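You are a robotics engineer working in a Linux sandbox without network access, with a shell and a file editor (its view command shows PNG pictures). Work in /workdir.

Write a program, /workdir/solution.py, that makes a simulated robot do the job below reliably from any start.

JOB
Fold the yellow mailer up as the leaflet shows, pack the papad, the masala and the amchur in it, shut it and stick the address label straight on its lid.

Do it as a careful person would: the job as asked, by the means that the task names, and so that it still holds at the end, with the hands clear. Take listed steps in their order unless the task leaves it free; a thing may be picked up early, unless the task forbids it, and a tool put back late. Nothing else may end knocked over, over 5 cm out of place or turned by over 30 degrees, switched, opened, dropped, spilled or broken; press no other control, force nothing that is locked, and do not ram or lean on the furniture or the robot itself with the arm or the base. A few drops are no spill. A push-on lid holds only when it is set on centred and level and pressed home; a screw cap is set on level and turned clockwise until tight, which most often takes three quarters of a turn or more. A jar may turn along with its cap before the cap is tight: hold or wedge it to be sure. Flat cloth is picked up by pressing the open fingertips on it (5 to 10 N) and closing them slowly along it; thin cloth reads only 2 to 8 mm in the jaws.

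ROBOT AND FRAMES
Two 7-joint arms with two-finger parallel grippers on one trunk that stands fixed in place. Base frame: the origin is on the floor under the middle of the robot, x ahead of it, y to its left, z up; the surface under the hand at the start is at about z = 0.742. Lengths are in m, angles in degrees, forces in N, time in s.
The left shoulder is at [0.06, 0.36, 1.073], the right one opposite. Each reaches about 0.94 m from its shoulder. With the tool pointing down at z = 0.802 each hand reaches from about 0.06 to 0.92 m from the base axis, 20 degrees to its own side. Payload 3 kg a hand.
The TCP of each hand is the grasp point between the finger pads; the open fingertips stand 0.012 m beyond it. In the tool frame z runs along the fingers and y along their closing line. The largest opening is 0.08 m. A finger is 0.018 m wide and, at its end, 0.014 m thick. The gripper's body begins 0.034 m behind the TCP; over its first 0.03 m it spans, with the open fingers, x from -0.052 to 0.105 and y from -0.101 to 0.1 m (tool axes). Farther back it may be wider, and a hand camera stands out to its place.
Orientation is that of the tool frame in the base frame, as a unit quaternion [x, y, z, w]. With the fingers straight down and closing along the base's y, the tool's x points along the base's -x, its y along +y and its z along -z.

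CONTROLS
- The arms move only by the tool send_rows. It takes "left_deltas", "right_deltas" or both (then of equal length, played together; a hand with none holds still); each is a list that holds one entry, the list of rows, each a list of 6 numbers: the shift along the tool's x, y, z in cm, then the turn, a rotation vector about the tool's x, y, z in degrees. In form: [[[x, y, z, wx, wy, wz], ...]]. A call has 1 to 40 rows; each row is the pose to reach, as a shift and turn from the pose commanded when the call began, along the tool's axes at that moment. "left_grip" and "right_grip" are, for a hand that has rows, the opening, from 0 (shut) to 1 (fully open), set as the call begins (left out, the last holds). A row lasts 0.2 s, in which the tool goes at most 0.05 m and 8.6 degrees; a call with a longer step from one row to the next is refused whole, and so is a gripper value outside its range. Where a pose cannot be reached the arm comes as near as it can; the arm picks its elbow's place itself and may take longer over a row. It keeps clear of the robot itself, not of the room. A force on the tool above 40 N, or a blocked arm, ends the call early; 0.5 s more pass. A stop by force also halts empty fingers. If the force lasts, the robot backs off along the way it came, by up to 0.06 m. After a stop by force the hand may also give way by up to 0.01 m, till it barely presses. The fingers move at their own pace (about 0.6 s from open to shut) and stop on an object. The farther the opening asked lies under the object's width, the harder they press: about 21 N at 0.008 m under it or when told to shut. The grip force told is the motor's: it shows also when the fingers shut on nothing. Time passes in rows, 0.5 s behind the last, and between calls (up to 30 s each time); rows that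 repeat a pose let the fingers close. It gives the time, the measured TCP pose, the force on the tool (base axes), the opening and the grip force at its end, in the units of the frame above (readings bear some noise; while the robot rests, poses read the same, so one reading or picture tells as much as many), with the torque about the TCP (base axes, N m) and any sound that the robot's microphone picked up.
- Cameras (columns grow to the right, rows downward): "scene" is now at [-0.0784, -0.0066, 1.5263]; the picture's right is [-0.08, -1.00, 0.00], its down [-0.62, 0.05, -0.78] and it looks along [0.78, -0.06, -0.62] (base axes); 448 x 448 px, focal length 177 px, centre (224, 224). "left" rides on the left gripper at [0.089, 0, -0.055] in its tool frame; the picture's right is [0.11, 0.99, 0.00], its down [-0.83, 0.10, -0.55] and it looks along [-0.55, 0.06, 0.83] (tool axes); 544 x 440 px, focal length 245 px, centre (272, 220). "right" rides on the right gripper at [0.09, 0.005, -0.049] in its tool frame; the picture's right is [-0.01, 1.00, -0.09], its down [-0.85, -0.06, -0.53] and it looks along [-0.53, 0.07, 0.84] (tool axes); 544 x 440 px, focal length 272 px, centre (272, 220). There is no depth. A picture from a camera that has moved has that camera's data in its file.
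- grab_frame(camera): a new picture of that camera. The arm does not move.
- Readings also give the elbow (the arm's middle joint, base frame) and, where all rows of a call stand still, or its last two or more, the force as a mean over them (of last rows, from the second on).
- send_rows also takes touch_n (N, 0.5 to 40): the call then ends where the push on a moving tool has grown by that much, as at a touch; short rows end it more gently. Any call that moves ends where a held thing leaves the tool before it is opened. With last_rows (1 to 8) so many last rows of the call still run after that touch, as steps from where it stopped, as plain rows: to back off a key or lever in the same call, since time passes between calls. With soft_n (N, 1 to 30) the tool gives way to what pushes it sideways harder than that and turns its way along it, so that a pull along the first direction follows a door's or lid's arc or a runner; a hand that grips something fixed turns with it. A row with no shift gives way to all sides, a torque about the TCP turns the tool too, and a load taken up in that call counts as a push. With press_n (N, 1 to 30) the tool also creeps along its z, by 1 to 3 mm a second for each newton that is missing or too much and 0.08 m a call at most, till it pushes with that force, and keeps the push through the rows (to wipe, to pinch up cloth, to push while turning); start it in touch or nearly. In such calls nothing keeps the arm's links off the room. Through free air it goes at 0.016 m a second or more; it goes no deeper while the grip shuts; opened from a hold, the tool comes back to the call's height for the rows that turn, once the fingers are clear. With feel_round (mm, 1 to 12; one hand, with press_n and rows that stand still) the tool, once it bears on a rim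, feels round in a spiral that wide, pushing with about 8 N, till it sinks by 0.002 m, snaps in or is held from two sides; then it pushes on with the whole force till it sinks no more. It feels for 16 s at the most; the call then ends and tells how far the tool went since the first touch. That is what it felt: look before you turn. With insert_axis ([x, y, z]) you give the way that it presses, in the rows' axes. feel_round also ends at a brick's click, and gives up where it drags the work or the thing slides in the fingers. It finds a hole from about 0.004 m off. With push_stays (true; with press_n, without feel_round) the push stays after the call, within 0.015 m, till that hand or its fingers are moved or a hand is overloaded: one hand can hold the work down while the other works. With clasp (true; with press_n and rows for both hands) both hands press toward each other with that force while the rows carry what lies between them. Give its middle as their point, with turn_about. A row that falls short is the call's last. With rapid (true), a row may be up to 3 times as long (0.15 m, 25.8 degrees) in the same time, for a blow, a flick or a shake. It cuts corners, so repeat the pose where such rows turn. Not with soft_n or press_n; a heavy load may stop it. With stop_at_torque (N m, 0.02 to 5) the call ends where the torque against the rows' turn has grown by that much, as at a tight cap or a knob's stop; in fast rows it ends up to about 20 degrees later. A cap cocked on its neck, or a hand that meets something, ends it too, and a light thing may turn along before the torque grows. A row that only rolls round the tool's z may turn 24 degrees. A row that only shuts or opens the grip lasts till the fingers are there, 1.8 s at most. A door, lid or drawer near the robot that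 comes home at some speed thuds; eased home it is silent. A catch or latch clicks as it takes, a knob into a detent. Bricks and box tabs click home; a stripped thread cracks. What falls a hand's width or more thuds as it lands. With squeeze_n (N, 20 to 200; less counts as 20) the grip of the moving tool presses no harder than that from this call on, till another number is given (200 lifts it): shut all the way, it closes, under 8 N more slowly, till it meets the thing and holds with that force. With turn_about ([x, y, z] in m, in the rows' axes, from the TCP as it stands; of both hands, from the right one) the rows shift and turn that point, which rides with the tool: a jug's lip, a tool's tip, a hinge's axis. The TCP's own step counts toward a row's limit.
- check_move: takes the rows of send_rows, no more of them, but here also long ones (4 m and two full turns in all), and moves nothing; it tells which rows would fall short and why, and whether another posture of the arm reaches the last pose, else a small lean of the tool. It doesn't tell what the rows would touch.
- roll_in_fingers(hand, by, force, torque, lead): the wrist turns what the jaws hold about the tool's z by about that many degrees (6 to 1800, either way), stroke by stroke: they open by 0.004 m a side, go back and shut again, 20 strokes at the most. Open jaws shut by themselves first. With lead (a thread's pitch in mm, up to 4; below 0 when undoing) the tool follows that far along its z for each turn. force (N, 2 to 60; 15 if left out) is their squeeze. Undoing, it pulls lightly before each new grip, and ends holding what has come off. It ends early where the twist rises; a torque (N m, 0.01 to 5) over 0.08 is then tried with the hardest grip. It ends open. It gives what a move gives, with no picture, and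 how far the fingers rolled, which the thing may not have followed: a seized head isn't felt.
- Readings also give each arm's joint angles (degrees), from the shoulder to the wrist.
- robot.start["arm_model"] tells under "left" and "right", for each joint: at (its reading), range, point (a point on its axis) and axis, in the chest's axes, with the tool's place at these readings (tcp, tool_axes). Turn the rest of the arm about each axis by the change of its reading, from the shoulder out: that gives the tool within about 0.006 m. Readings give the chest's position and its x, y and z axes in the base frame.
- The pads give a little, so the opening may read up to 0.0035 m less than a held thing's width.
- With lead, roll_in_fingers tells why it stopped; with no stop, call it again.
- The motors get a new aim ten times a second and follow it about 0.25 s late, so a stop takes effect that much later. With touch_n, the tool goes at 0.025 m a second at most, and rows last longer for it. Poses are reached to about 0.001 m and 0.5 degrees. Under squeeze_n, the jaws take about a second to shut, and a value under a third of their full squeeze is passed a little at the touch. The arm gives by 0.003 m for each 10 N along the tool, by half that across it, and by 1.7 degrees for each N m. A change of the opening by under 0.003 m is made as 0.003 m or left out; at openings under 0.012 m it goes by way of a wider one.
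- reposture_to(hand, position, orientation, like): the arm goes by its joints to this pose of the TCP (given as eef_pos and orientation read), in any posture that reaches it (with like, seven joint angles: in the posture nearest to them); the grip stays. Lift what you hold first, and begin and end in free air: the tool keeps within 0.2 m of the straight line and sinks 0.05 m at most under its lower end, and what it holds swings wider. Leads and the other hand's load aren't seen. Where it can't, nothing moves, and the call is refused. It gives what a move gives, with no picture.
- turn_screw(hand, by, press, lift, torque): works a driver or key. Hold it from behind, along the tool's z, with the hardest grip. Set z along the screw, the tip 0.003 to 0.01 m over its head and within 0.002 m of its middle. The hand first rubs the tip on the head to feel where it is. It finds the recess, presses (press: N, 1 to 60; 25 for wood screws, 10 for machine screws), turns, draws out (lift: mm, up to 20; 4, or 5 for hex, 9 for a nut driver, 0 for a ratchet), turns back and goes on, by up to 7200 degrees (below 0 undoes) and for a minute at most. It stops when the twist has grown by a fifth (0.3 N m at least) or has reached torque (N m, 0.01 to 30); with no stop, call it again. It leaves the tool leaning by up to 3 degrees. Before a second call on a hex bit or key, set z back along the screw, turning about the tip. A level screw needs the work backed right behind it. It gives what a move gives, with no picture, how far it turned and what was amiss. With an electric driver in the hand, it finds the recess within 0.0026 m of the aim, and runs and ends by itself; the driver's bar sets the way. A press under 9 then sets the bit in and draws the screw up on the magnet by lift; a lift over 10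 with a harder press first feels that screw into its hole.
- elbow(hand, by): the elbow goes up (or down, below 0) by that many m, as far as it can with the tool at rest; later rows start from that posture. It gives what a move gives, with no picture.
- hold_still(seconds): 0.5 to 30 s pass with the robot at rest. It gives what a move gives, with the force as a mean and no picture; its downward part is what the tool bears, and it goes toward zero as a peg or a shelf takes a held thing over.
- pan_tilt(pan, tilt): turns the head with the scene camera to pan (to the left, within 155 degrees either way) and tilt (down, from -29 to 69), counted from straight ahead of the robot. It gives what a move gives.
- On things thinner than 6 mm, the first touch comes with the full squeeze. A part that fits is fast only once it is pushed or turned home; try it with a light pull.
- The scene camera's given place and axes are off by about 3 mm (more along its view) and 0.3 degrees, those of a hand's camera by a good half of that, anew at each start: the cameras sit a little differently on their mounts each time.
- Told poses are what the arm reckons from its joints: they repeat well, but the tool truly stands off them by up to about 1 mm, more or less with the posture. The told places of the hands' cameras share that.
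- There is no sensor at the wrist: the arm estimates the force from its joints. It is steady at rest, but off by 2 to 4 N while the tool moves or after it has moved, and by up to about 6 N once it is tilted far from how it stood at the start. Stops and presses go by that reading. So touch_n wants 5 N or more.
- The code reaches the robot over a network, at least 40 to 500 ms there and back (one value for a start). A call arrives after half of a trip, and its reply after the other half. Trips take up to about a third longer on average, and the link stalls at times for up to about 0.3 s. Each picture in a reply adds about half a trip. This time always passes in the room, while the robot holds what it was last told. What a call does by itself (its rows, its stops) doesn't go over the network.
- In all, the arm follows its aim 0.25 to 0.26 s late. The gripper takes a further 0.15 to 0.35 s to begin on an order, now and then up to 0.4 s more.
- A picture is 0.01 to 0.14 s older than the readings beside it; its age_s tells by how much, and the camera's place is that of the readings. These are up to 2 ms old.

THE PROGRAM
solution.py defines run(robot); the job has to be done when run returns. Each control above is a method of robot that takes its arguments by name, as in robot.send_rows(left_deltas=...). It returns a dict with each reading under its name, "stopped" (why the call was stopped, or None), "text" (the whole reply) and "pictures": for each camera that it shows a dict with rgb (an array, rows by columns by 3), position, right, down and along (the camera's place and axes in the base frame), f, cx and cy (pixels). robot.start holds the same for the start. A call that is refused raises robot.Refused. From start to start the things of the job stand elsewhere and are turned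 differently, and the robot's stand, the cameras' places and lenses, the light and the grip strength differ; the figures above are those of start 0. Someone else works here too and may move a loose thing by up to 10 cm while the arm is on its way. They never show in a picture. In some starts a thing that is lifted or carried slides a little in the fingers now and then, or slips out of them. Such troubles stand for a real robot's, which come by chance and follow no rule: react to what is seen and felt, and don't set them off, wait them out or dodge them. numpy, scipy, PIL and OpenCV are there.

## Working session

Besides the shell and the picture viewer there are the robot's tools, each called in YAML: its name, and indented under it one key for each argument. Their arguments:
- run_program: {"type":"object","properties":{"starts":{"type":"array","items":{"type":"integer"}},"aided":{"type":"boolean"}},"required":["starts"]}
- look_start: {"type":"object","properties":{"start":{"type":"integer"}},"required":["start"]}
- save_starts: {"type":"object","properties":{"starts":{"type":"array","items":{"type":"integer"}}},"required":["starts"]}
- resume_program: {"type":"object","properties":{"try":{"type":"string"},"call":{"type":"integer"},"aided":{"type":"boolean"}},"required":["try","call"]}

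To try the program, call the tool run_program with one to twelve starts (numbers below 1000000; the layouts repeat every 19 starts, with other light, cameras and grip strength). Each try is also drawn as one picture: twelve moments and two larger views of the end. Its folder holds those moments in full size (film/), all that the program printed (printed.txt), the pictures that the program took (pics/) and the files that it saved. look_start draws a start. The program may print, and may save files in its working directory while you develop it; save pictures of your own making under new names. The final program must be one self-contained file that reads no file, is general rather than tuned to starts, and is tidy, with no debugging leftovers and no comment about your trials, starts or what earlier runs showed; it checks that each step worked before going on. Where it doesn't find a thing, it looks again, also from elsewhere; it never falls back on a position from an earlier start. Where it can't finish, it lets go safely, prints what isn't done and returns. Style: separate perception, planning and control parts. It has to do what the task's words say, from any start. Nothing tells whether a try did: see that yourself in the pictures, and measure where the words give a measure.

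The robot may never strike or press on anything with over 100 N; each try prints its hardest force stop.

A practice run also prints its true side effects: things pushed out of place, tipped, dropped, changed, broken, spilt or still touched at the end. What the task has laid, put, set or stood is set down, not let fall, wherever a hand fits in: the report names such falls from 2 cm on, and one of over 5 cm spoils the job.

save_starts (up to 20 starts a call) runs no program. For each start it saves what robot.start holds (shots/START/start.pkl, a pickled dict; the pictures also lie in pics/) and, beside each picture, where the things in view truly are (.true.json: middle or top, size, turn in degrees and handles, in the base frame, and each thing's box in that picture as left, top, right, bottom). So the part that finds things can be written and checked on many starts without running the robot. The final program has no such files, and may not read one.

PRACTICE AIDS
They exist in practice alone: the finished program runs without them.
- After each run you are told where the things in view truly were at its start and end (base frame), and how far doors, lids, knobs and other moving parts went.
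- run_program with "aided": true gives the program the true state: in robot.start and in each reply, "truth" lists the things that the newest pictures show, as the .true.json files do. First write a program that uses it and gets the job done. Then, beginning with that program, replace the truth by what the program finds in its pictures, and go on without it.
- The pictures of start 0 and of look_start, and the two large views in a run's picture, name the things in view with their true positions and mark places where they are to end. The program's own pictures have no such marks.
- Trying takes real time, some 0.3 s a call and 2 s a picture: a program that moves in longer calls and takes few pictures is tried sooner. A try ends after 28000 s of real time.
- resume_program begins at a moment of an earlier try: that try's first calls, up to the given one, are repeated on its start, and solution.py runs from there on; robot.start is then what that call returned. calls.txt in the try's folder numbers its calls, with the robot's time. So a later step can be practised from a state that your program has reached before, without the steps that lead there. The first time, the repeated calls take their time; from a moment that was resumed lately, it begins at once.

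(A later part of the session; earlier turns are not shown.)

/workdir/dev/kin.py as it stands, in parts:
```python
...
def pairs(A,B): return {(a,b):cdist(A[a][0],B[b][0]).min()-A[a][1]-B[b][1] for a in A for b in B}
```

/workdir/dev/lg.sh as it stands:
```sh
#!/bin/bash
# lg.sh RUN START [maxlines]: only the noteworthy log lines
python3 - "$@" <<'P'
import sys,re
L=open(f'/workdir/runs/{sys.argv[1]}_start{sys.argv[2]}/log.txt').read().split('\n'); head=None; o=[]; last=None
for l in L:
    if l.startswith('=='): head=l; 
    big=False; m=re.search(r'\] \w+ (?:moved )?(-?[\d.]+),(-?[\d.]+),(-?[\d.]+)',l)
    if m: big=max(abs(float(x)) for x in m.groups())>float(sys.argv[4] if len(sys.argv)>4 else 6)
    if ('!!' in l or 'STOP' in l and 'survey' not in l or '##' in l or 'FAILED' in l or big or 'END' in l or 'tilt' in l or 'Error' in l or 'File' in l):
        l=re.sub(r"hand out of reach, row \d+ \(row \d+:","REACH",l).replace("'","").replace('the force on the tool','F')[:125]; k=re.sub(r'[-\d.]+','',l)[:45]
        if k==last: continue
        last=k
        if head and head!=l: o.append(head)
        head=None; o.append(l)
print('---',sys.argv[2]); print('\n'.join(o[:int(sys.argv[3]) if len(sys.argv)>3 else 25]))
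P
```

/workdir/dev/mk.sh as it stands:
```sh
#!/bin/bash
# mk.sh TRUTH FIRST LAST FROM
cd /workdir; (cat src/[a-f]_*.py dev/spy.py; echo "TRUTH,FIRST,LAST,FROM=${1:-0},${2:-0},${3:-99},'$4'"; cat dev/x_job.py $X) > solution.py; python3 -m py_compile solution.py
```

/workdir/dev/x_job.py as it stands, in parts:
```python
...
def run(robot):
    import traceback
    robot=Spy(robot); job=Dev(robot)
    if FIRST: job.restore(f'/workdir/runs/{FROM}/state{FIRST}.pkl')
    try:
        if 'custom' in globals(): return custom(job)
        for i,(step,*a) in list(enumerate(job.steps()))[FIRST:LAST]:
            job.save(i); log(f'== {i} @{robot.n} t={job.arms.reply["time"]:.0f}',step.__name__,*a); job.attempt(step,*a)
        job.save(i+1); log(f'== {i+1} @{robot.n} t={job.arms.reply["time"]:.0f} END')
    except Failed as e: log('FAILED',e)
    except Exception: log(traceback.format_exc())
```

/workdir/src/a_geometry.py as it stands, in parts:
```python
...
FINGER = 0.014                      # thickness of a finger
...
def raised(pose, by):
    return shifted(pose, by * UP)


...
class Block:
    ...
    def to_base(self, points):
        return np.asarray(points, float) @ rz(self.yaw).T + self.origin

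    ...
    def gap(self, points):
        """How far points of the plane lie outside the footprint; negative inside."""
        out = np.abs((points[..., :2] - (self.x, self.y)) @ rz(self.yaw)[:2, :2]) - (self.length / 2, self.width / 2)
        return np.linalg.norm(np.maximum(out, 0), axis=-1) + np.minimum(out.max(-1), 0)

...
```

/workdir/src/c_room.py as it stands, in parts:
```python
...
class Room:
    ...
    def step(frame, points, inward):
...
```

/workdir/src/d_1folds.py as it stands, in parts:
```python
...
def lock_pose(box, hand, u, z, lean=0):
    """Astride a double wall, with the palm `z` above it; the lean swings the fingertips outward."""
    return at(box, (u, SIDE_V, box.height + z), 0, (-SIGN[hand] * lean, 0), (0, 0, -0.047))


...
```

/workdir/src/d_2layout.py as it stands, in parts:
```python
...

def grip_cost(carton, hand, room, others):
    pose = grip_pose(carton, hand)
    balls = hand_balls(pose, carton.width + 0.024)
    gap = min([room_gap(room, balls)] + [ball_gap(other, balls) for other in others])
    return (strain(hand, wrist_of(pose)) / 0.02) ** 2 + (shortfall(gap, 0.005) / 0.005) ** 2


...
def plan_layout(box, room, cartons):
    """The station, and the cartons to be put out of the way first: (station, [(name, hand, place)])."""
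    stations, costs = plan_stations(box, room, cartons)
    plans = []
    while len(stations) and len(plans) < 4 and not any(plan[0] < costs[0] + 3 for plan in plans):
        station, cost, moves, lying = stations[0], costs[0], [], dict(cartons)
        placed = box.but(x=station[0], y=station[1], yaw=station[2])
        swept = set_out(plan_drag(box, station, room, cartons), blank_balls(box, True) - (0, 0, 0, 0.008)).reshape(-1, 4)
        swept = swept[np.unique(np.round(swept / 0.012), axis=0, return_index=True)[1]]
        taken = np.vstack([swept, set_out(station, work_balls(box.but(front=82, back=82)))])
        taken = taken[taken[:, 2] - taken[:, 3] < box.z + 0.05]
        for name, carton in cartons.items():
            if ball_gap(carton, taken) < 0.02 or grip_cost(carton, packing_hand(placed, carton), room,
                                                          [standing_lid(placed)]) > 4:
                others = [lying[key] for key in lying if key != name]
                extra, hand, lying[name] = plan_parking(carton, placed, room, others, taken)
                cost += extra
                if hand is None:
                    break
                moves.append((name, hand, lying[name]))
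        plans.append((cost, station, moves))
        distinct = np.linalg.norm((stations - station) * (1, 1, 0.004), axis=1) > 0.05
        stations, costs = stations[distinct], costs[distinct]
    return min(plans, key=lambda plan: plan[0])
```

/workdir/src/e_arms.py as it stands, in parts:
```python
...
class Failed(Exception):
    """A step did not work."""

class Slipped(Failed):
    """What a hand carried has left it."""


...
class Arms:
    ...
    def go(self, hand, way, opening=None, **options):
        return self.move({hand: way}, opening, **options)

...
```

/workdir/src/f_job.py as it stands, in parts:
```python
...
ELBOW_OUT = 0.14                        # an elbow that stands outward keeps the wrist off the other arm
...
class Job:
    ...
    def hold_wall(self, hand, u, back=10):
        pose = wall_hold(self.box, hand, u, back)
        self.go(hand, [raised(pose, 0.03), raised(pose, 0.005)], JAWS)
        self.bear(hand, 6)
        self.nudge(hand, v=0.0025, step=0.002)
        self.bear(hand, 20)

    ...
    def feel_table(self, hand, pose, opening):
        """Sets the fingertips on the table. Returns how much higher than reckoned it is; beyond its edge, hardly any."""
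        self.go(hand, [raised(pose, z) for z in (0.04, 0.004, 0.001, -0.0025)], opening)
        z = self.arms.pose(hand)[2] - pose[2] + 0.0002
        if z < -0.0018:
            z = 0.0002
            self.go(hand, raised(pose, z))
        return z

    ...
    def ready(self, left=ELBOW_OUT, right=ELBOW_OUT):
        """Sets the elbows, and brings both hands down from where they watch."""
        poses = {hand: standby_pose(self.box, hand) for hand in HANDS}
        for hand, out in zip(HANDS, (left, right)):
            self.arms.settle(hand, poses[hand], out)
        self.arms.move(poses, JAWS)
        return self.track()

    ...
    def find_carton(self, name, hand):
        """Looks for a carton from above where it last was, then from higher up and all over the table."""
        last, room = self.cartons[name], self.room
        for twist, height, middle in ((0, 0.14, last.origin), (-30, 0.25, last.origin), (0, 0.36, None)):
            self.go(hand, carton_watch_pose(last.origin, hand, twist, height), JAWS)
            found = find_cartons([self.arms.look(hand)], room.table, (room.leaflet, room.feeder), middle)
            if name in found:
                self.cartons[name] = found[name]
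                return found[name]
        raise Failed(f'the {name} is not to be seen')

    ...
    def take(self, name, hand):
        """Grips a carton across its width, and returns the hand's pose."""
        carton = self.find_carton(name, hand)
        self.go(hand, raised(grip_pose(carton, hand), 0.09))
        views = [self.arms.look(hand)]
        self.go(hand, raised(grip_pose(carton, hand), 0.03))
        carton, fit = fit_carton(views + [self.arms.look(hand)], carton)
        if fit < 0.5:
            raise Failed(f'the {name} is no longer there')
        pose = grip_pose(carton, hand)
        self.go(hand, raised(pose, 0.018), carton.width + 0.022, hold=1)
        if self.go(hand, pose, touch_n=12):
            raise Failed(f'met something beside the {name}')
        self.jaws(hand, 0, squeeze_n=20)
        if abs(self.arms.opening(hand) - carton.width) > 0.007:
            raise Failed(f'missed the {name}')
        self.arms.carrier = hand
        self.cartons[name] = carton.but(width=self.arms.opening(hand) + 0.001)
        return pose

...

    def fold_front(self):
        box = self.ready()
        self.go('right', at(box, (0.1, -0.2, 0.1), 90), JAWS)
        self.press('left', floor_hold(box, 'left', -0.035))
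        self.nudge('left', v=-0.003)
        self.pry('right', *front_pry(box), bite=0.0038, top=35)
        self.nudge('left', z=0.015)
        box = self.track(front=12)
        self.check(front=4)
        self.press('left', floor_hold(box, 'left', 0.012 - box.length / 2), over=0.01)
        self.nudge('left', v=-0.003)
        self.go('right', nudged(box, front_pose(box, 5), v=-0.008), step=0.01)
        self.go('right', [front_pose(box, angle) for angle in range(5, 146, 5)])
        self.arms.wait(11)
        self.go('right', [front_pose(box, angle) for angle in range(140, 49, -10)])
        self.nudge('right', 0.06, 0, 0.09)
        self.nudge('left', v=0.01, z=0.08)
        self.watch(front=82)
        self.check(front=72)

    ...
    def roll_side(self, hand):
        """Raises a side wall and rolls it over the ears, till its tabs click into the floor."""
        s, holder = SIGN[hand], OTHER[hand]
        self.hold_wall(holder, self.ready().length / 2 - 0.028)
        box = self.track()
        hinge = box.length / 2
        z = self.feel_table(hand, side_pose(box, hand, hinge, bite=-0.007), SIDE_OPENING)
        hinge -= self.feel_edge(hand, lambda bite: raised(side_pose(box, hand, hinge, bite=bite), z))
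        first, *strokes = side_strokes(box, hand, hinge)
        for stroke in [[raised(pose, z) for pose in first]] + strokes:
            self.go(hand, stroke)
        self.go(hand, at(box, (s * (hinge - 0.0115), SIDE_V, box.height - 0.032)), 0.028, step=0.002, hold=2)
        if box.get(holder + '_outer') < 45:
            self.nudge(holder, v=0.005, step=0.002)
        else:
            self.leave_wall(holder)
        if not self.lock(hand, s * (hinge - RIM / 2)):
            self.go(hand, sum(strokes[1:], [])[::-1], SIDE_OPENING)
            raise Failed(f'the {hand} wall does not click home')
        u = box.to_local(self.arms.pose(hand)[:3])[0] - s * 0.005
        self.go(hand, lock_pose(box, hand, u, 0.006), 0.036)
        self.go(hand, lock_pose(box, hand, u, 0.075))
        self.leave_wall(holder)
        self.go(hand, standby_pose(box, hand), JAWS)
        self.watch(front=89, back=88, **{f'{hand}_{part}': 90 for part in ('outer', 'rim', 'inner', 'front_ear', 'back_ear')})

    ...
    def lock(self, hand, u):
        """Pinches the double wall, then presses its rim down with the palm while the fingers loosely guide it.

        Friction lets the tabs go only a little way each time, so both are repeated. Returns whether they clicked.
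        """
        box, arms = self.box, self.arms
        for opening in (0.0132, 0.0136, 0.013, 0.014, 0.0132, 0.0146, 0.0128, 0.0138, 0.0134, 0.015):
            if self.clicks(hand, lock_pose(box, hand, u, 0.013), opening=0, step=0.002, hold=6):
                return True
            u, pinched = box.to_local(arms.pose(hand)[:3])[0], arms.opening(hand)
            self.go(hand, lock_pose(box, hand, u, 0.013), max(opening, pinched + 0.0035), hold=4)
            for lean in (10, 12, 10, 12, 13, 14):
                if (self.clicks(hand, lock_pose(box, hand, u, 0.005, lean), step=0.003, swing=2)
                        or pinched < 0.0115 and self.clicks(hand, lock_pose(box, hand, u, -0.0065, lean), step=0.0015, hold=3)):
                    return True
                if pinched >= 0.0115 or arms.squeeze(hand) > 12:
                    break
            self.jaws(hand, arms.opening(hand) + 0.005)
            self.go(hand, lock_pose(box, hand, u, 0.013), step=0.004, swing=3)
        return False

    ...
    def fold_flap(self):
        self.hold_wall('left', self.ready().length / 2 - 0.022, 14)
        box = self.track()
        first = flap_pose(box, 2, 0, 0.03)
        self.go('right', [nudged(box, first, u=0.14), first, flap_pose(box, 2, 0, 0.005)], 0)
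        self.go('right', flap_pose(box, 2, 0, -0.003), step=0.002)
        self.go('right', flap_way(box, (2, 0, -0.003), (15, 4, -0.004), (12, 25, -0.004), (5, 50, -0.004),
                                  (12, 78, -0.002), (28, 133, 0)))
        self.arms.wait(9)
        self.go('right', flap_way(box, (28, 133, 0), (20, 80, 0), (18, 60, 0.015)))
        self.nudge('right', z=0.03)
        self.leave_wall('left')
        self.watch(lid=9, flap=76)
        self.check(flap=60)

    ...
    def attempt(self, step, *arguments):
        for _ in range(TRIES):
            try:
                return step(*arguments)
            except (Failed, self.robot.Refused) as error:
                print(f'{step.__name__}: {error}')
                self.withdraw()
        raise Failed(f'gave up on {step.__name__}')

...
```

View /workdir/tmp/a.png

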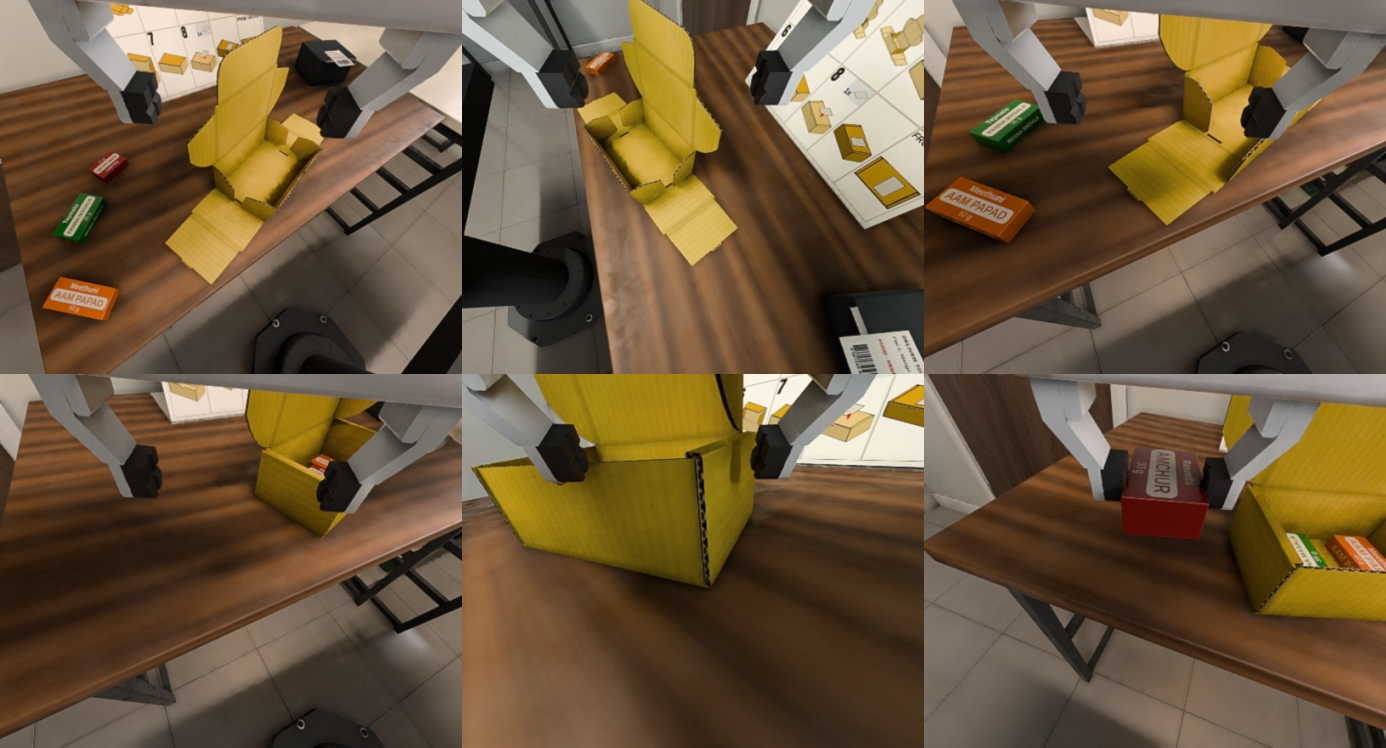

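```bash
cd /workdir; python3 - <<'E'
def sub(f,*pairs):
    s=open(f).read()
    for a,b in zip(pairs[::2],pairs[1::2]):
        assert s.count(a)==1,(a,s.count(a)); s=s.replace(a,b)
    open(f,'w').write(s)
open('dev/ed.py','w').write('''def sub(f,*pairs):
    f='/workdir/src/'+[x for x in __import__('os').listdir('/workdir/src') if x.startswith(f)][0]; s=open(f).read()
    for a,b in zip(pairs[::2],pairs[1::2]):
        if isinstance(a,tuple): i=s.index(a[0]); j=s.index(a[1],i) if a[1] else len(s); s=s[:i]+b+s[j:]
        else: assert s.count(a)==1,(a,s.count(a)); s=s.replace(a,b)
    open(f,'w').write(s)
''')
exec(open('dev/ed.py').read())
sub('d_2','''def grip_cost(''','''def finger_room(carton, opening, others):
    """The room that the fingertips, open either side of a carton, leave to other things."""
    spots = [(u, side * (opening / 2 + FINGER), 0) for u in np.linspace(-0.018, 0.018, 7) for side in (-1, 1)]
    return min([other.gap(carton.to_base(spots)).min() for other in others if other is not carton], default=1)


def grip_opening(carton, others):
    openings = carton.width + np.array([0.022, 0.016, 0.011, 0.007])
    return next((opening for opening in openings if finger_room(carton, opening, others) > 0.003), openings[-1])


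def grip_cost(''','''        for name, carton in cartons.items():
            if ball_gap''','''        for name, carton in sorted(cartons.items(), key=lambda item: -finger_room(item[1], 0.06, cartons.values())):
            if ball_gap''')
sub('e_','''class Slipped(Failed):''','''class GaveUp(Exception):
    """A step did not work however often it was tried."""


class Slipped(Failed):''')
sub('f_',"raise Failed(f'gave up on {step.__name__}')","raise GaveUp(step.__name__)",
"                self.cartons[name] = found[name]\n","                self.cartons.update(found)\n",
"        self.go(hand, raised(pose, 0.018), carton.width + 0.022, hold=1)\n","""        others = [other for key, other in self.cartons.items() if key != name]
        self.go(hand, raised(pose, 0.018), grip_opening(carton, others), hold=1)
""",
"(0.04, 0.004, 0.001, -0.0025)]","(0.04, 0.004, 0.001, -0.0015, -0.0038)]","""        if z < -0.0018:
            z = 0.0002
""","""        if z < -0.0029:
            z = 0
""",
"""            self.go(hand, lock_pose(box, hand, u, 0.013), max(opening""","""            if pinched < 0.0055:
                break
            self.go(hand, lock_pose(box, hand, u, 0.013), max(opening""",
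"""    def fold_front(self):
        box = self.ready()""","""    def fold_front(self):
        box = self.ready(right=0.2)""",
"self.hold_wall(holder, self.ready().length / 2 - 0.028)","self.hold_wall(holder, self.ready(left=0. if hand == 'left' else ELBOW_OUT).length / 2 - 0.028)",
"""        self.ready()
        self.hold_wall(holder, 0.035, 18)""","""        self.ready(*((0., 0.) if hand == 'left' else (0.2, ELBOW_OUT)))
        self.hold_wall(holder, 0.035, 18)""",
"self.hold_wall('left', self.ready().length / 2 - 0.022, 14)","self.hold_wall('left', self.ready(left=0.2).length / 2 - 0.022, 14)")
E
sed -i "s/except Failed as e: log('FAILED',e)/except (Failed,GaveUp) as e: log('FAILED',e)/" dev/x_job.py; dev/mk.sh 1 0 99
```

```text
(no output)
```

run_program:
  starts: [4,11,13,14,19,20]
  aided: true

```text
start 4: the program ran to its end; ended at 250 s after 119 calls; force stops 3, the hardest at 40 N; side effects: none; picture: runs/070_start4/film.png
truly, at the start (base frame, m): yellow mailer middle [0.449, -0.037, 0.738], turned -79.0 degrees; papad middle [0.577, 0.329, 0.745], turned -80.0 degrees; yellow mailer inside top [0.454, -0.036, 0.739], turned -79.0 degrees; masala middle [0.659, 0.22, 0.747], turned -43.0 degrees; amchur middle [0.477, 0.308, 0.747], turned 34.0 degrees; address label middle [0.526, -0.348, 0.812], turned -70.0 degrees; yellow mailer right outer wall middle [0.474, -0.163, 0.738], turned to -0.0 degrees (shut 90.0, open 0.0); yellow mailer right back ear middle [0.555, -0.135, 0.738], turned to 0.0 degrees (shut 90.0, open 0.0); yellow mailer right wall top middle [0.481, -0.198, 0.738], turned to -0.0 degrees (shut 90.0, open 0.0); yellow mailer right inner wall middle [0.487, -0.232, 0.738], turned to -0.0 degrees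 (shut 90.0, open 0.0); yellow mailer back wall middle [0.534, -0.02, 0.738], turned to -0.0 degrees (shut 90.0, open 0.0); yellow mailer right front ear middle [0.389, -0.168, 0.738], turned to -0.0 degrees (shut 90.0, open 0.0); yellow mailer right lid wing middle [0.639, -0.111, 0.738], turned to 0.0 degrees (shut 90.0, open 0.0); label feeder middle [0.569, -0.333, 0.774], turned -70.0 degrees; yellow mailer front wall middle [0.365, -0.053, 0.738], turned to -0.0 degrees (shut 90.0, open 0.0); yellow mailer lid middle [0.617, -0.004, 0.738], turned to -0.0 degrees (shut 90.0, open 0.0)
truly, at the end (base frame, m): yellow mailer middle [0.462, -0.016, 0.738], turned -67.0 degrees; papad middle [0.578, 0.337, 0.745], turned -78.0 degrees; yellow mailer inside top [0.466, -0.015, 0.739], turned -67.0 degrees; masala middle [0.679, 0.3, 0.747], turned -78.0 degrees; amchur middle [0.46, 0.315, 0.747], turned -77.0 degrees; address label middle [0.526, -0.348, 0.812], turned -70.0 degrees; yellow mailer right inner wall middle [0.539, -0.199, 0.738], turned to 0.0 degrees (shut 90.0, open 0.0); yellow mailer right wall top middle [0.526, -0.167, 0.738], turned to 0.0 degrees (shut 90.0, open 0.0); yellow mailer left wall top middle [0.397, 0.135, 0.738], turned to 0.0 degrees (shut 90.0, open 0.0); yellow mailer left inner wall middle [0.384, 0.166, 0.738], turned to 0.0 degrees (shut 90.0, open 0.0); label feeder middle [0.569, -0.333, 0.774], turned -70.0 degrees; yellow mailer left front ear middle [0.338, 0.058, 0.738], turned to 0.0 degrees (shut 90.0, open 0.0); yellow mailer right outer wall middle [0.512, -0.135, 0.738], turned to -0.0 degrees (shut 90.0, open 0.0); yellow mailer left outer wall middle [0.411, 0.102, 0.738], turned to 0.0 degrees (shut 90.0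, open 0.0); yellow mailer right front ear middle [0.429, -0.157, 0.738], turned to 0.0 degrees (shut 90.0, open 0.0); yellow mailer right back ear middle [0.585, -0.091, 0.738], turned to 0.0 degrees (shut 90.0, open 0.0)
truly, parts that move: yellow mailer right outer wall turns from 90 (shut) to 0 (open) degrees: -0 at the start, -0 to -0 on the way, -0 at the end; yellow mailer right back ear turns from 90 (shut) to 0 (open) degrees: 0 at the start, 0 to 0 on the way, 0 at the end; yellow mailer right wall top turns from 90 (shut) to 0 (open) degrees: -0 at the start, -0 to -0 on the way, 0 at the end; yellow mailer right inner wall turns from 90 (shut) to 0 (open) degrees: -0 at the start, -0 to -0 on the way, 0 at the end; yellow mailer back wall turns from 90 (shut) to 0 (open) degrees: -0 at the start, -0 to -0 on the way, -0 at the end; yellow mailer right front ear turns from 90 (shut) to 0 (open) degrees: -0 at the start, -0 to -0 on the way, 0 at the end; yellow mailer right lid wing turns from 90 (shut) to 0 (open) degrees: 0 at the start, 0 to 0 on the way, 0 at the end; yellow mailer front wall turns from 90 (shut) to 0 (open) degrees: -0 at the start, -0 to -0 on the way, 0 at the end

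start 11: the program ran to its end; ended at 1043 s after 601 calls; force stops 0; side effects: the hand isn't clear of parcel label; picture: runs/070_start11/film.png
truly, at the start (base frame, m): yellow mailer middle [0.6, -0.261, 0.74], turned 27.0 degrees; papad middle [0.69, 0.031, 0.748], turned 87.0 degrees; yellow mailer inside top [0.599, -0.257, 0.741], turned 27.0 degrees; masala middle [0.817, 0.105, 0.749], turned -166.0 degrees; amchur middle [0.78, -0.087, 0.748], turned 135.0 degrees; address label middle [0.629, -0.625, 0.814], turned -101.0 degrees; yellow mailer left wall top middle [0.47, -0.327, 0.74], turned to -0.0 degrees (shut 90.0, open 0.0); yellow mailer tuck flap middle [0.494, -0.05, 0.74], turned to -0.0 degrees (shut 90.0, open 0.0); yellow mailer left inner wall middle [0.442, -0.341, 0.74], turned to -0.0 degrees (shut 90.0, open 0.0); yellow mailer left outer wall middle [0.497, -0.313, 0.74], turned to -0.0 degrees (shut 90.0, open 0.0); yellow mailer left back ear middle [0.469, -0.238, 0.74], turned to 0.0 degrees (shut 90.0, open 0.0); yellow mailer left front ear middle [0.541, -0.38, 0.74], turned to -0.0 degrees (shut 90.0, open 0.0); yellow mailer right lid wing middle [0.614, -0.074, 0.74], turned to 0.0 degrees (shut 90.0, open 0.0); yellow mailer left lid wing middle [0.442, -0.161, 0.74], turned to 0.0 degrees (shut 90.0, open 0.0); yellow mailer lid middle [0.528, -0.118, 0.74], turned to -0.0 degrees (shut 90.0, open 0.0); yellow mailer back wall middle [0.564, -0.188, 0.74], turned to -0.0 degrees (shut 90.0, open 0.0)
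truly, at the end (base frame, m): address label middle [0.582, -0.248, 0.982], turned -105.0 degrees; yellow mailer right wall top middle [0.604, -0.153, 0.796], turned to 80.3 degrees (shut 90.0, open 0.0); yellow mailer left wall top middle [0.57, 0.012, 0.796], turned to 85.2 degrees (shut 90.0, open 0.0); yellow mailer right lid wing middle [0.602, -0.145, 0.775], turned to 91.3 degrees (shut 90.0, open 0.0); yellow mailer left lid wing middle [0.572, 0.003, 0.775], turned to 91.2 degrees (shut 90.0, open 0.0); yellow mailer right outer wall middle [0.605, -0.157, 0.768], turned to 89.6 degrees (shut 90.0, open 0.0); yellow mailer right inner wall middle [0.603, -0.15, 0.769], turned to 98.8 degrees (shut 90.0, open 0.0); yellow mailer left outer wall middle [0.569, 0.015, 0.768], turned to 89.5 degrees (shut 90.0, open 0.0); yellow mailer left inner wall middle [0.571, 0.008, 0.769], turned to 94.0 degrees (shut 90.0, open 0.0); yellow mailer lid middle [0.587, -0.071, 0.795], turned to 89.0 degrees (shut 90.0, open 0.0); yellow mailer tuck flap middle [0.537, -0.081, 0.771], turned to 90.5 degrees (shut 90.0, open 0.0); yellow mailer front wall middle [0.534, -0.082, 0.767], turned to 89.2 degrees (shut 90.0, open 0.0); yellow mailer back wall middle [0.639, -0.06, 0.768], turned to 91.2 degrees (shut 90.0, open 0.0); mailer leaflet middle [0.933, -0.303, 0.871], turned -99.0 degrees
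truly, parts that move: yellow mailer left wall top turns from 90 (shut) to 0 (open) degrees: -0 at the start, -0.1 to 85.4 on the way, 85.2 at the end; yellow mailer tuck flap turns from 90 (shut) to 0 (open) degrees: -0 at the start, -0 to 126.4 on the way, 90.5 at the end; yellow mailer left inner wall turns from 90 (shut) to 0 (open) degrees: -0 at the start, -0 to 124.2 on the way, 94 at the end; yellow mailer left outer wall turns from 90 (shut) to 0 (open) degrees: -0 at the start, -0 to 90.5 on the way, 89.5 at the end; yellow mailer left back ear turns from 90 (shut) to 0 (open) degrees: 0 at the start, -6.7 to 136 on the way, 89.5 at the end; yellow mailer left front ear turns from 90 (shut) to 0 (open) degrees: -0 at the start, -6.4 to 137.7 on the way, 89.5 at the end; yellow mailer right lid wing turns from 90 (shut) to 0 (open) degrees: 0 at the start, 0 to 155.6 on the way, 91.3 at the end; yellow mailer left lid wing turns from 90 (shut) to 0 (open) degrees: 0 at the start, -1.5 to 154.8 on the way, 91.2 at the end

start 13: the program ran to its end; ended at 405 s after 210 calls; force stops 0; side effects: none; picture: runs/070_start13/film.png
truly, at the start (base frame, m): yellow mailer middle [0.721, -0.013, 0.733], turned 64.0 degrees; papad middle [0.802, 0.337, 0.741], turned 59.0 degrees; yellow mailer inside top [0.717, -0.012, 0.735], turned 64.0 degrees; masala middle [0.71, 0.343, 0.742], turned -147.0 degrees; amchur middle [0.718, 0.251, 0.742], turned -22.0 degrees; address label middle [0.636, -0.282, 0.807], turned -111.0 degrees; yellow mailer tuck flap middle [0.511, 0.087, 0.733], turned to -0.0 degrees (shut 90.0, open 0.0); yellow mailer right lid wing middle [0.618, 0.14, 0.733], turned to 0.0 degrees (shut 90.0, open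 0.0); yellow mailer lid middle [0.578, 0.055, 0.733], turned to -0.0 degrees (shut 90.0, open 0.0); yellow mailer left back ear middle [0.605, -0.074, 0.733], turned to 0.0 degrees (shut 90.0, open 0.0); yellow mailer left wall top middle [0.659, -0.143, 0.733], turned to -0.0 degrees (shut 90.0, open 0.0); yellow mailer left inner wall middle [0.646, -0.17, 0.733], turned to 0.0 degrees (shut 90.0, open 0.0); yellow mailer left outer wall middle [0.672, -0.116, 0.733], turned to -0.0 degrees (shut 90.0, open 0.0); yellow mailer left lid wing middle [0.537, -0.03, 0.733], turned to 0.0 degrees (shut 90.0, open 0.0); yellow mailer right back ear middle [0.695, 0.115, 0.733], turned to 0.0 degrees (shut 90.0, open 0.0); label feeder middle [0.678, -0.298, 0.769], turned -111.0 degrees
truly, at the end (base frame, m): yellow mailer middle [0.685, 0.108, 0.733], turned -70.0 degrees; papad middle [0.806, 0.33, 0.741], turned -10.0 degrees; yellow mailer inside top [0.689, 0.109, 0.735], turned -70.0 degrees; masala middle [0.852, 0.444, 0.742], turned 170.0 degrees; amchur middle [0.749, 0.446, 0.742], turned -10.0 degrees; address label middle [0.636, -0.282, 0.807], turned -111.0 degrees; yellow mailer right front ear middle [0.668, -0.011, 0.759], turned to -0.2 degrees (shut 90.0, open 0.0); yellow mailer left front ear middle [0.595, 0.186, 0.759], turned to -0.1 degrees (shut 90.0, open 0.0); yellow mailer left inner wall middle [0.625, 0.271, 0.733], turned to -0.0 degrees (shut 90.0, open 0.0); yellow mailer left wall top middle [0.635, 0.243, 0.733], turned to 0.1 degrees (shut 90.0, open 0.0); yellow mailer right inner wall middle [0.746, -0.055, 0.733], turned to -0.0 degrees (shut 90.0, open 0.0); yellow mailer right wall top middle [0.735, -0.027, 0.733], turned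 to 0.0 degrees (shut 90.0, open 0.0); yellow mailer left outer wall middle [0.646, 0.214, 0.733], turned to 0.0 degrees (shut 90.0, open 0.0); yellow mailer right outer wall middle [0.725, 0.002, 0.733], turned to -0.0 degrees (shut 90.0, open 0.0); yellow mailer left back ear middle [0.722, 0.234, 0.733], turned to 0.1 degrees (shut 90.0, open 0.0); yellow mailer front wall middle [0.631, 0.088, 0.76], turned to 79.4 degrees (shut 90.0, open 0.0)
truly, parts that move: yellow mailer tuck flap turns from 90 (shut) to 0 (open) degrees: -0 at the start, -0 to -0 on the way, 0 at the end; yellow mailer right lid wing turns from 90 (shut) to 0 (open) degrees: 0 at the start, 0 to 0 on the way, 0 at the end; yellow mailer lid turns from 90 (shut) to 0 (open) degrees: -0 at the start, -0 to -0 on the way, -0 at the end; yellow mailer left back ear turns from 90 (shut) to 0 (open) degrees: 0 at the start, 0 to 0.1 on the way, 0.1 at the end; yellow mailer left wall top turns from 90 (shut) to 0 (open) degrees: -0 at the start, -0 to 0.1 on the way, 0.1 at the end; yellow mailer left inner wall turns from 90 (shut) to 0 (open) degrees: 0 at the start, 0 to 0 on the way, -0 at the end; yellow mailer left outer wall turns from 90 (shut) to 0 (open) degrees: -0 at the start, -0 to 0.5 on the way, 0 at the end; yellow mailer left lid wing turns from 90 (shut) to 0 (open) degrees: 0 at the start, 0 to 0.1 on the way, 0.1 at the end

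start 14: the program ran to its end; ended at 890 s after 520 calls; force stops 0; side effects: parcel label is still touched; picture: runs/070_start14/film.png
truly, at the start (base frame, m): yellow mailer middle [0.519, 0.13, 0.75], turned -119.0 degrees; papad middle [0.534, 0.441, 0.757], turned -22.0 degrees; yellow mailer inside top [0.523, 0.128, 0.752], turned -119.0 degrees; masala middle [0.685, 0.381, 0.759], turned 148.0 degrees; amchur middle [0.445, 0.396, 0.758], turned -7.0 degrees; address label middle [0.748, -0.248, 0.824], turned -48.0 degrees; yellow mailer left front ear middle [0.501, 0.266, 0.75], turned to -0.0 degrees (shut 90.0, open 0.0); yellow mailer right back ear middle [0.536, -0.006, 0.75], turned to 0.0 degrees (shut 90.0, open 0.0); yellow mailer right lid wing middle [0.614, -0.039, 0.75], turned to 0.0 degrees (shut 90.0, open 0.0); yellow mailer left wall top middle [0.594, 0.265, 0.75], turned to -0.0 degrees (shut 90.0, open 0.0); yellow mailer left inner wall middle [0.61, 0.293, 0.75], turned to -0.0 degrees (shut 90.0, open 0.0); yellow mailer left outer wall middle [0.578, 0.235, 0.75], turned to -0.0 degrees (shut 90.0, open 0.0); yellow mailer front wall middle [0.446, 0.17, 0.75], turned to 0.0 degrees (shut 90.0, open 0.0); yellow mailer back wall middle [0.592, 0.089, 0.75], turned to -0.0 degrees (shut 90.0, open 0.0); yellow mailer lid middle [0.663, 0.05, 0.75], turned to -0.0 degrees (shut 90.0, open 0.0); yellow mailer right outer wall middle [0.46, 0.025, 0.75], turned to -0.0 degrees (shut 90.0, open 0.0)
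truly, at the end (base frame, m): address label middle [0.573, -0.247, 0.99], turned 69.0 degrees; yellow mailer left wall top middle [0.491, 0.021, 0.811], turned to 85.0 degrees (shut 90.0, open 0.0); yellow mailer right wall top middle [0.542, -0.145, 0.811], turned to 84.2 degrees (shut 90.0, open 0.0); yellow mailer left lid wing middle [0.493, 0.014, 0.788], turned to 89.4 degrees (shut 90.0, open 0.0); yellow mailer right lid wing middle [0.54, -0.137, 0.788], turned to 91.6 degrees (shut 90.0, open 0.0); yellow mailer left outer wall middle [0.49, 0.025, 0.781], turned to 89.6 degrees (shut 90.0, open 0.0); yellow mailer right outer wall middle [0.543, -0.149, 0.781], turned to 89.6 degrees (shut 90.0, open 0.0); yellow mailer left inner wall middle [0.492, 0.018, 0.782], turned to 94.3 degrees (shut 90.0, open 0.0); yellow mailer right inner wall middle [0.541, -0.142, 0.782], turned to 95.1 degrees (shut 90.0, open 0.0); yellow mailer lid middle [0.517, -0.062, 0.81], turned to 89.4 degrees (shut 90.0, open 0.0); yellow mailer tuck flap middle [0.468, -0.077, 0.783], turned to 90.2 degrees (shut 90.0, open 0.0); yellow mailer front wall middle [0.465, -0.078, 0.78], turned to 89.2 degrees (shut 90.0, open 0.0); yellow mailer back wall middle [0.567, -0.046, 0.781], turned to 91.2 degrees (shut 90.0, open 0.0); label feeder middle [0.782, -0.218, 0.786], turned -48.0 degrees
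truly, parts that move: yellow mailer left front ear turns from 90 (shut) to 0 (open) degrees: -0 at the start, -10.6 to 139.6 on the way, 89.5 at the end; yellow mailer right back ear turns from 90 (shut) to 0 (open) degrees: 0 at the start, -6.7 to 138.2 on the way, 89.5 at the end; yellow mailer right lid wing turns from 90 (shut) to 0 (open) degrees: 0 at the start, 0 to 156 on the way, 91.6 at the end; yellow mailer left wall top turns from 90 (shut) to 0 (open) degrees: -0 at the start, -0.1 to 85.1 on the way, 85 at the end; yellow mailer left inner wall turns from 90 (shut) to 0 (open) degrees: -0 at the start, -0 to 131.1 on the way, 94.3 at the end; yellow mailer left outer wall turns from 90 (shut) to 0 (open) degrees: -0 at the start, -0 to 90.5 on the way, 89.6 at the end; yellow mailer front wall turns from 90 (shut) to 0 (open) degrees: 0 at the start, 0 to 139.9 on the way, 89.2 at the end; yellow mailer back wall turns from 90 (shut) to 0 (open) degrees: -0 at the start, -0 to 91.3 on the way, 91.2 at the end

start 19: the program ran to its end; ended at 1183 s after 674 calls; force stops 1, the hardest at 40 N; side effects: parcel label was dropped, not set down; picture: runs/070_start19/film.png
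truly, at the start (base frame, m): yellow mailer middle [0.52, -0.26, 0.744], turned -100.0 degrees; papad middle [0.598, 0.066, 0.751], turned 90.0 degrees; yellow mailer inside top [0.524, -0.261, 0.745], turned -100.0 degrees; masala middle [0.574, 0.168, 0.752], turned -62.0 degrees; amchur middle [0.802, -0.16, 0.753], turned -111.0 degrees; address label middle [0.692, -0.547, 0.818], turned -119.0 degrees; yellow mailer right front ear middle [0.418, -0.358, 0.744], turned to -0.0 degrees (shut 90.0, open 0.0); yellow mailer right outer wall middle [0.497, -0.384, 0.744], turned to -0.0 degrees (shut 90.0, open 0.0); yellow mailer front wall middle [0.438, -0.245, 0.744], turned to -0.0 degrees (shut 90.0, open 0.0); yellow mailer right wall top middle [0.491, -0.419, 0.744], turned to -0.0 degrees (shut 90.0, open 0.0); yellow mailer right inner wall middle [0.485, -0.452, 0.744], turned to -0.0 degrees (shut 90.0, open 0.0); yellow mailer right back ear middle [0.58, -0.388, 0.744], turned to 0.0 degrees (shut 90.0, open 0.0); yellow mailer back wall middle [0.603, -0.276, 0.744], turned to -0.0 degrees (shut 90.0, open 0.0); yellow mailer left front ear middle [0.46, -0.133, 0.744], turned to -0.0 degrees (shut 90.0, open 0.0); yellow mailer left outer wall middle [0.543, -0.136, 0.744], turned to -0.0 degrees (shut 90.0, open 0.0); yellow mailer right lid wing middle [0.665, -0.395, 0.744], turned to 0.0 degrees (shut 90.0, open 0.0)
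truly, at the end (base frame, m): address label middle [0.562, -0.329, 0.743], turned -116.0 degrees; yellow mailer right wall top middle [0.626, -0.159, 0.807], turned to 80.6 degrees (shut 90.0, open 0.0); yellow mailer left wall top middle [0.574, 0.016, 0.807], turned to 80.7 degrees (shut 90.0, open 0.0); yellow mailer right lid wing middle [0.624, -0.151, 0.783], turned to 89.0 degrees (shut 90.0, open 0.0); yellow mailer right outer wall middle [0.627, -0.162, 0.776], turned to 89.6 degrees (shut 90.0, open 0.0); yellow mailer left lid wing middle [0.577, 0.008, 0.783], turned to 90.9 degrees (shut 90.0, open 0.0); yellow mailer right inner wall middle [0.625, -0.155, 0.777], turned to 98.7 degrees (shut 90.0, open 0.0); yellow mailer left outer wall middle [0.573, 0.02, 0.776], turned to 89.6 degrees (shut 90.0, open 0.0); yellow mailer left inner wall middle [0.575, 0.013, 0.777], turned to 98.6 degrees (shut 90.0, open 0.0); yellow mailer lid middle [0.6, -0.071, 0.806], turned to 89.5 degrees (shut 90.0, open 0.0); yellow mailer tuck flap middle [0.552, -0.085, 0.778], turned to 90.2 degrees (shut 90.0, open 0.0); yellow mailer front wall middle [0.549, -0.086, 0.775], turned to 89.3 degrees (shut 90.0, open 0.0); yellow mailer back wall middle [0.65, -0.057, 0.776], turned to 91.1 degrees (shut 90.0, open 0.0); mailer leaflet middle [0.981, -0.342, 0.875], turned -99.0 degrees; label feeder middle [0.732, -0.569, 0.78], turned -119.0 degrees
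truly, parts that move: yellow mailer right front ear turns from 90 (shut) to 0 (open) degrees: -0 at the start, -8.4 to 139 on the way, 89.5 at the end; yellow mailer right outer wall turns from 90 (shut) to 0 (open) degrees: -0 at the start, -1.1 to 90.5 on the way, 89.6 at the end; yellow mailer front wall turns from 90 (shut) to 0 (open) degrees: -0 at the start, -0 to 138.9 on the way, 89.3 at the end; yellow mailer right wall top turns from 90 (shut) to 0 (open) degrees: -0 at the start, -0.2 to 80.7 on the way, 80.6 at the end; yellow mailer right inner wall turns from 90 (shut) to 0 (open) degrees: -0 at the start, -0 to 133.8 on the way, 98.7 at the end; yellow mailer right back ear turns from 90 (shut) to 0 (open) degrees: 0 at the start, -6.7 to 135.8 on the way, 89.5 at the end; yellow mailer back wall turns from 90 (shut) to 0 (open) degrees: -0 at the start, -0 to 91.2 on the way, 91.1 at the end; yellow mailer left front ear turns from 90 (shut) to 0 (open) degrees: -0 at the start, -8.4 to 138.5 on the way, 89.5 at the end

start 20: the program ran to its end; ended at 1105 s after 547 calls; force stops 0; side effects: none; picture: runs/070_start20/film.png
truly, at the start (base frame, m): yellow mailer middle [0.55, -0.05, 0.743], turned -104.0 degrees; papad middle [0.538, 0.202, 0.75], turned 65.0 degrees; yellow mailer inside top [0.555, -0.051, 0.744], turned -104.0 degrees; masala middle [0.59, 0.313, 0.751], turned -50.0 degrees; amchur middle [0.7, 0.273, 0.751], turned 118.0 degrees; address label middle [0.724, -0.361, 0.817], turned -104.0 degrees; yellow mailer right wall top middle [0.512, -0.2, 0.743], turned to -0.0 degrees (shut 90.0, open 0.0); yellow mailer right inner wall middle [0.504, -0.233, 0.743], turned to -0.0 degrees (shut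 90.0, open 0.0); yellow mailer right outer wall middle [0.521, -0.166, 0.743], turned to -0.0 degrees (shut 90.0, open 0.0); yellow mailer right front ear middle [0.442, -0.135, 0.743], turned to -0.0 degrees (shut 90.0, open 0.0); yellow mailer right back ear middle [0.606, -0.176, 0.743], turned to 0.0 degrees (shut 90.0, open 0.0); yellow mailer left inner wall middle [0.597, 0.133, 0.743], turned to -0.0 degrees (shut 90.0, open 0.0); yellow mailer front wall middle [0.467, -0.029, 0.743], turned to 0.0 degrees (shut 90.0, open 0.0); yellow mailer left wall top middle [0.588, 0.1, 0.743], turned to -0.0 degrees (shut 90.0, open 0.0); yellow mailer back wall middle [0.634, -0.071, 0.743], turned to -0.0 degrees (shut 90.0, open 0.0); yellow mailer right lid wing middle [0.692, -0.189, 0.743], turned to 0.0 degrees (shut 90.0, open 0.0)
truly, at the end (base frame, m): address label middle [0.543, 0.003, 0.806], turned -75.0 degrees; yellow mailer left wall top middle [0.514, 0.105, 0.807], turned to 74.9 degrees (shut 90.0, open 0.0); yellow mailer right wall top middle [0.558, -0.059, 0.807], turned to 81.9 degrees (shut 90.0, open 0.0); yellow mailer left lid wing middle [0.517, 0.097, 0.78], turned to 91.0 degrees (shut 90.0, open 0.0); yellow mailer right lid wing middle [0.557, -0.05, 0.78], turned to 92.9 degrees (shut 90.0, open 0.0); yellow mailer left outer wall middle [0.513, 0.108, 0.775], turned to 89.8 degrees (shut 90.0, open 0.0); yellow mailer left inner wall middle [0.515, 0.101, 0.777], turned to 104.2 degrees (shut 90.0, open 0.0); yellow mailer right outer wall middle [0.559, -0.062, 0.775], turned to 89.6 degrees (shut 90.0, open 0.0); yellow mailer right inner wall middle [0.557, -0.055, 0.776], turned to 97.4 degrees (shut 90.0, open 0.0); yellow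 mailer lid middle [0.537, 0.023, 0.804], turned to 91.5 degrees (shut 90.0, open 0.0); yellow mailer front wall middle [0.483, 0.009, 0.774], turned to 89.4 degrees (shut 90.0, open 0.0); yellow mailer tuck flap middle [0.486, 0.009, 0.773], turned to 88.1 degrees (shut 90.0, open 0.0); yellow mailer back wall middle [0.588, 0.037, 0.775], turned to 91.0 degrees (shut 90.0, open 0.0); label feeder middle [0.768, -0.372, 0.779], turned -104.0 degrees
truly, parts that move: yellow mailer right wall top turns from 90 (shut) to 0 (open) degrees: -0 at the start, -0.2 to 82.1 on the way, 81.9 at the end; yellow mailer right inner wall turns from 90 (shut) to 0 (open) degrees: -0 at the start, -0 to 136.3 on the way, 97.4 at the end; yellow mailer right outer wall turns from 90 (shut) to 0 (open) degrees: -0 at the start, -1.2 to 90.5 on the way, 89.6 at the end; yellow mailer right front ear turns from 90 (shut) to 0 (open) degrees: -0 at the start, -11.6 to 137.5 on the way, 89.5 at the end; yellow mailer right back ear turns from 90 (shut) to 0 (open) degrees: 0 at the start, -6.7 to 136.7 on the way, 89.5 at the end; yellow mailer left inner wall turns from 90 (shut) to 0 (open) degrees: -0 at the start, -0 to 130.9 on the way, 104.2 at the end; yellow mailer front wall turns from 90 (shut) to 0 (open) degrees: 0 at the start, 0 to 140.5 on the way, 89.4 at the end; yellow mailer left wall top turns from 90 (shut) to 0 (open) degrees: -0 at the start, -0.1 to 80 on the way, 74.9 at the end
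```

```bash
cd /workdir; dev/lg.sh 070 4 6; dev/lg.sh 070 13 40 | tail -7; for n in 11 14 19 20; do dev/lg.sh 070 $n 40 | grep -v "click\|roll_side\|watch" | tail -6; grep "== 1[89]" runs/070_start$n/log.txt; done
```

```text
--- 4
== 2 @65 t=136 drag
[80] watch -0.9,-12.5,-0.9
[85] STOP [slide+6, drag+8] in row 19 (right hand): F passed its limit at 4
!! drag: stopped in row 19 (right hand): F passed its limit at 40 N (the readings are from after the stop); the c
[91] watch 19.3,-61.7,3.0
[99] STOP [slide+6, drag+8] in row 19 (right hand): F passed its limit at 4
!! fold_back: an arm does not reach
[172] ## [feel_table+2, feel_table+1] left hand out of reach,  row 6 (row 6: the arm is stretched; short by 0.016 m and 0.0 d
!! fold_back: an arm does not reach
[196] ## [feel_table+2, feel_table+1] left hand out of reach,  row 6 (row 6: the arm is stretched; short by 0.017 m and 0.0 d
!! fold_back: an arm does not reach
[206] ## [withdraw+4] left hand out of reach,  row 9 (row 9: the arm is stretched; short by 0.006 m and 0.0 degrees)
FAILED fold_back
== 18 @538 t=953 turn_box
== 19 @549 t=969 stick_label
!! stick_label: it found no way there; nothing moved
[576] ready 0.0,0.0,-12.0
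!! stick_label: the label is not on its feeder
FAILED stick_label
== 18 @538 t=953 turn_box
== 19 @549 t=969 stick_label
--- 14
== 2 @26 t=44 drag
== 19 @469 t=818 stick_label
!! stick_label: it found no way there; nothing moved
!! stick_label: the label is not on its feeder
FAILED stick_label
== 18 @469 t=818 turn_box
== 19 @469 t=818 stick_label
== 18 @614 t=1103 turn_box
== 19 @625 t=1118 stick_label
[639] STOP [stick_label+15] in row 2 (right hand): F passed its limit at 40
!! stick_label: stopped in row 2 (right hand): F passed its limit at 40 N (the readings are from after the stop);
!! stick_label: the label is not on its feeder
FAILED stick_label
== 18 @614 t=1103 turn_box
== 19 @625 t=1118 stick_label
--- 20
== 17 @485 t=980 tuck
[495] STOP [tuck+7] in row 8 (right hand): the held thing left the tool; the commanded 
== 20 @547 t=1103 END
== 18 @505 t=1021 turn_box
== 19 @505 t=1021 stick_label
```

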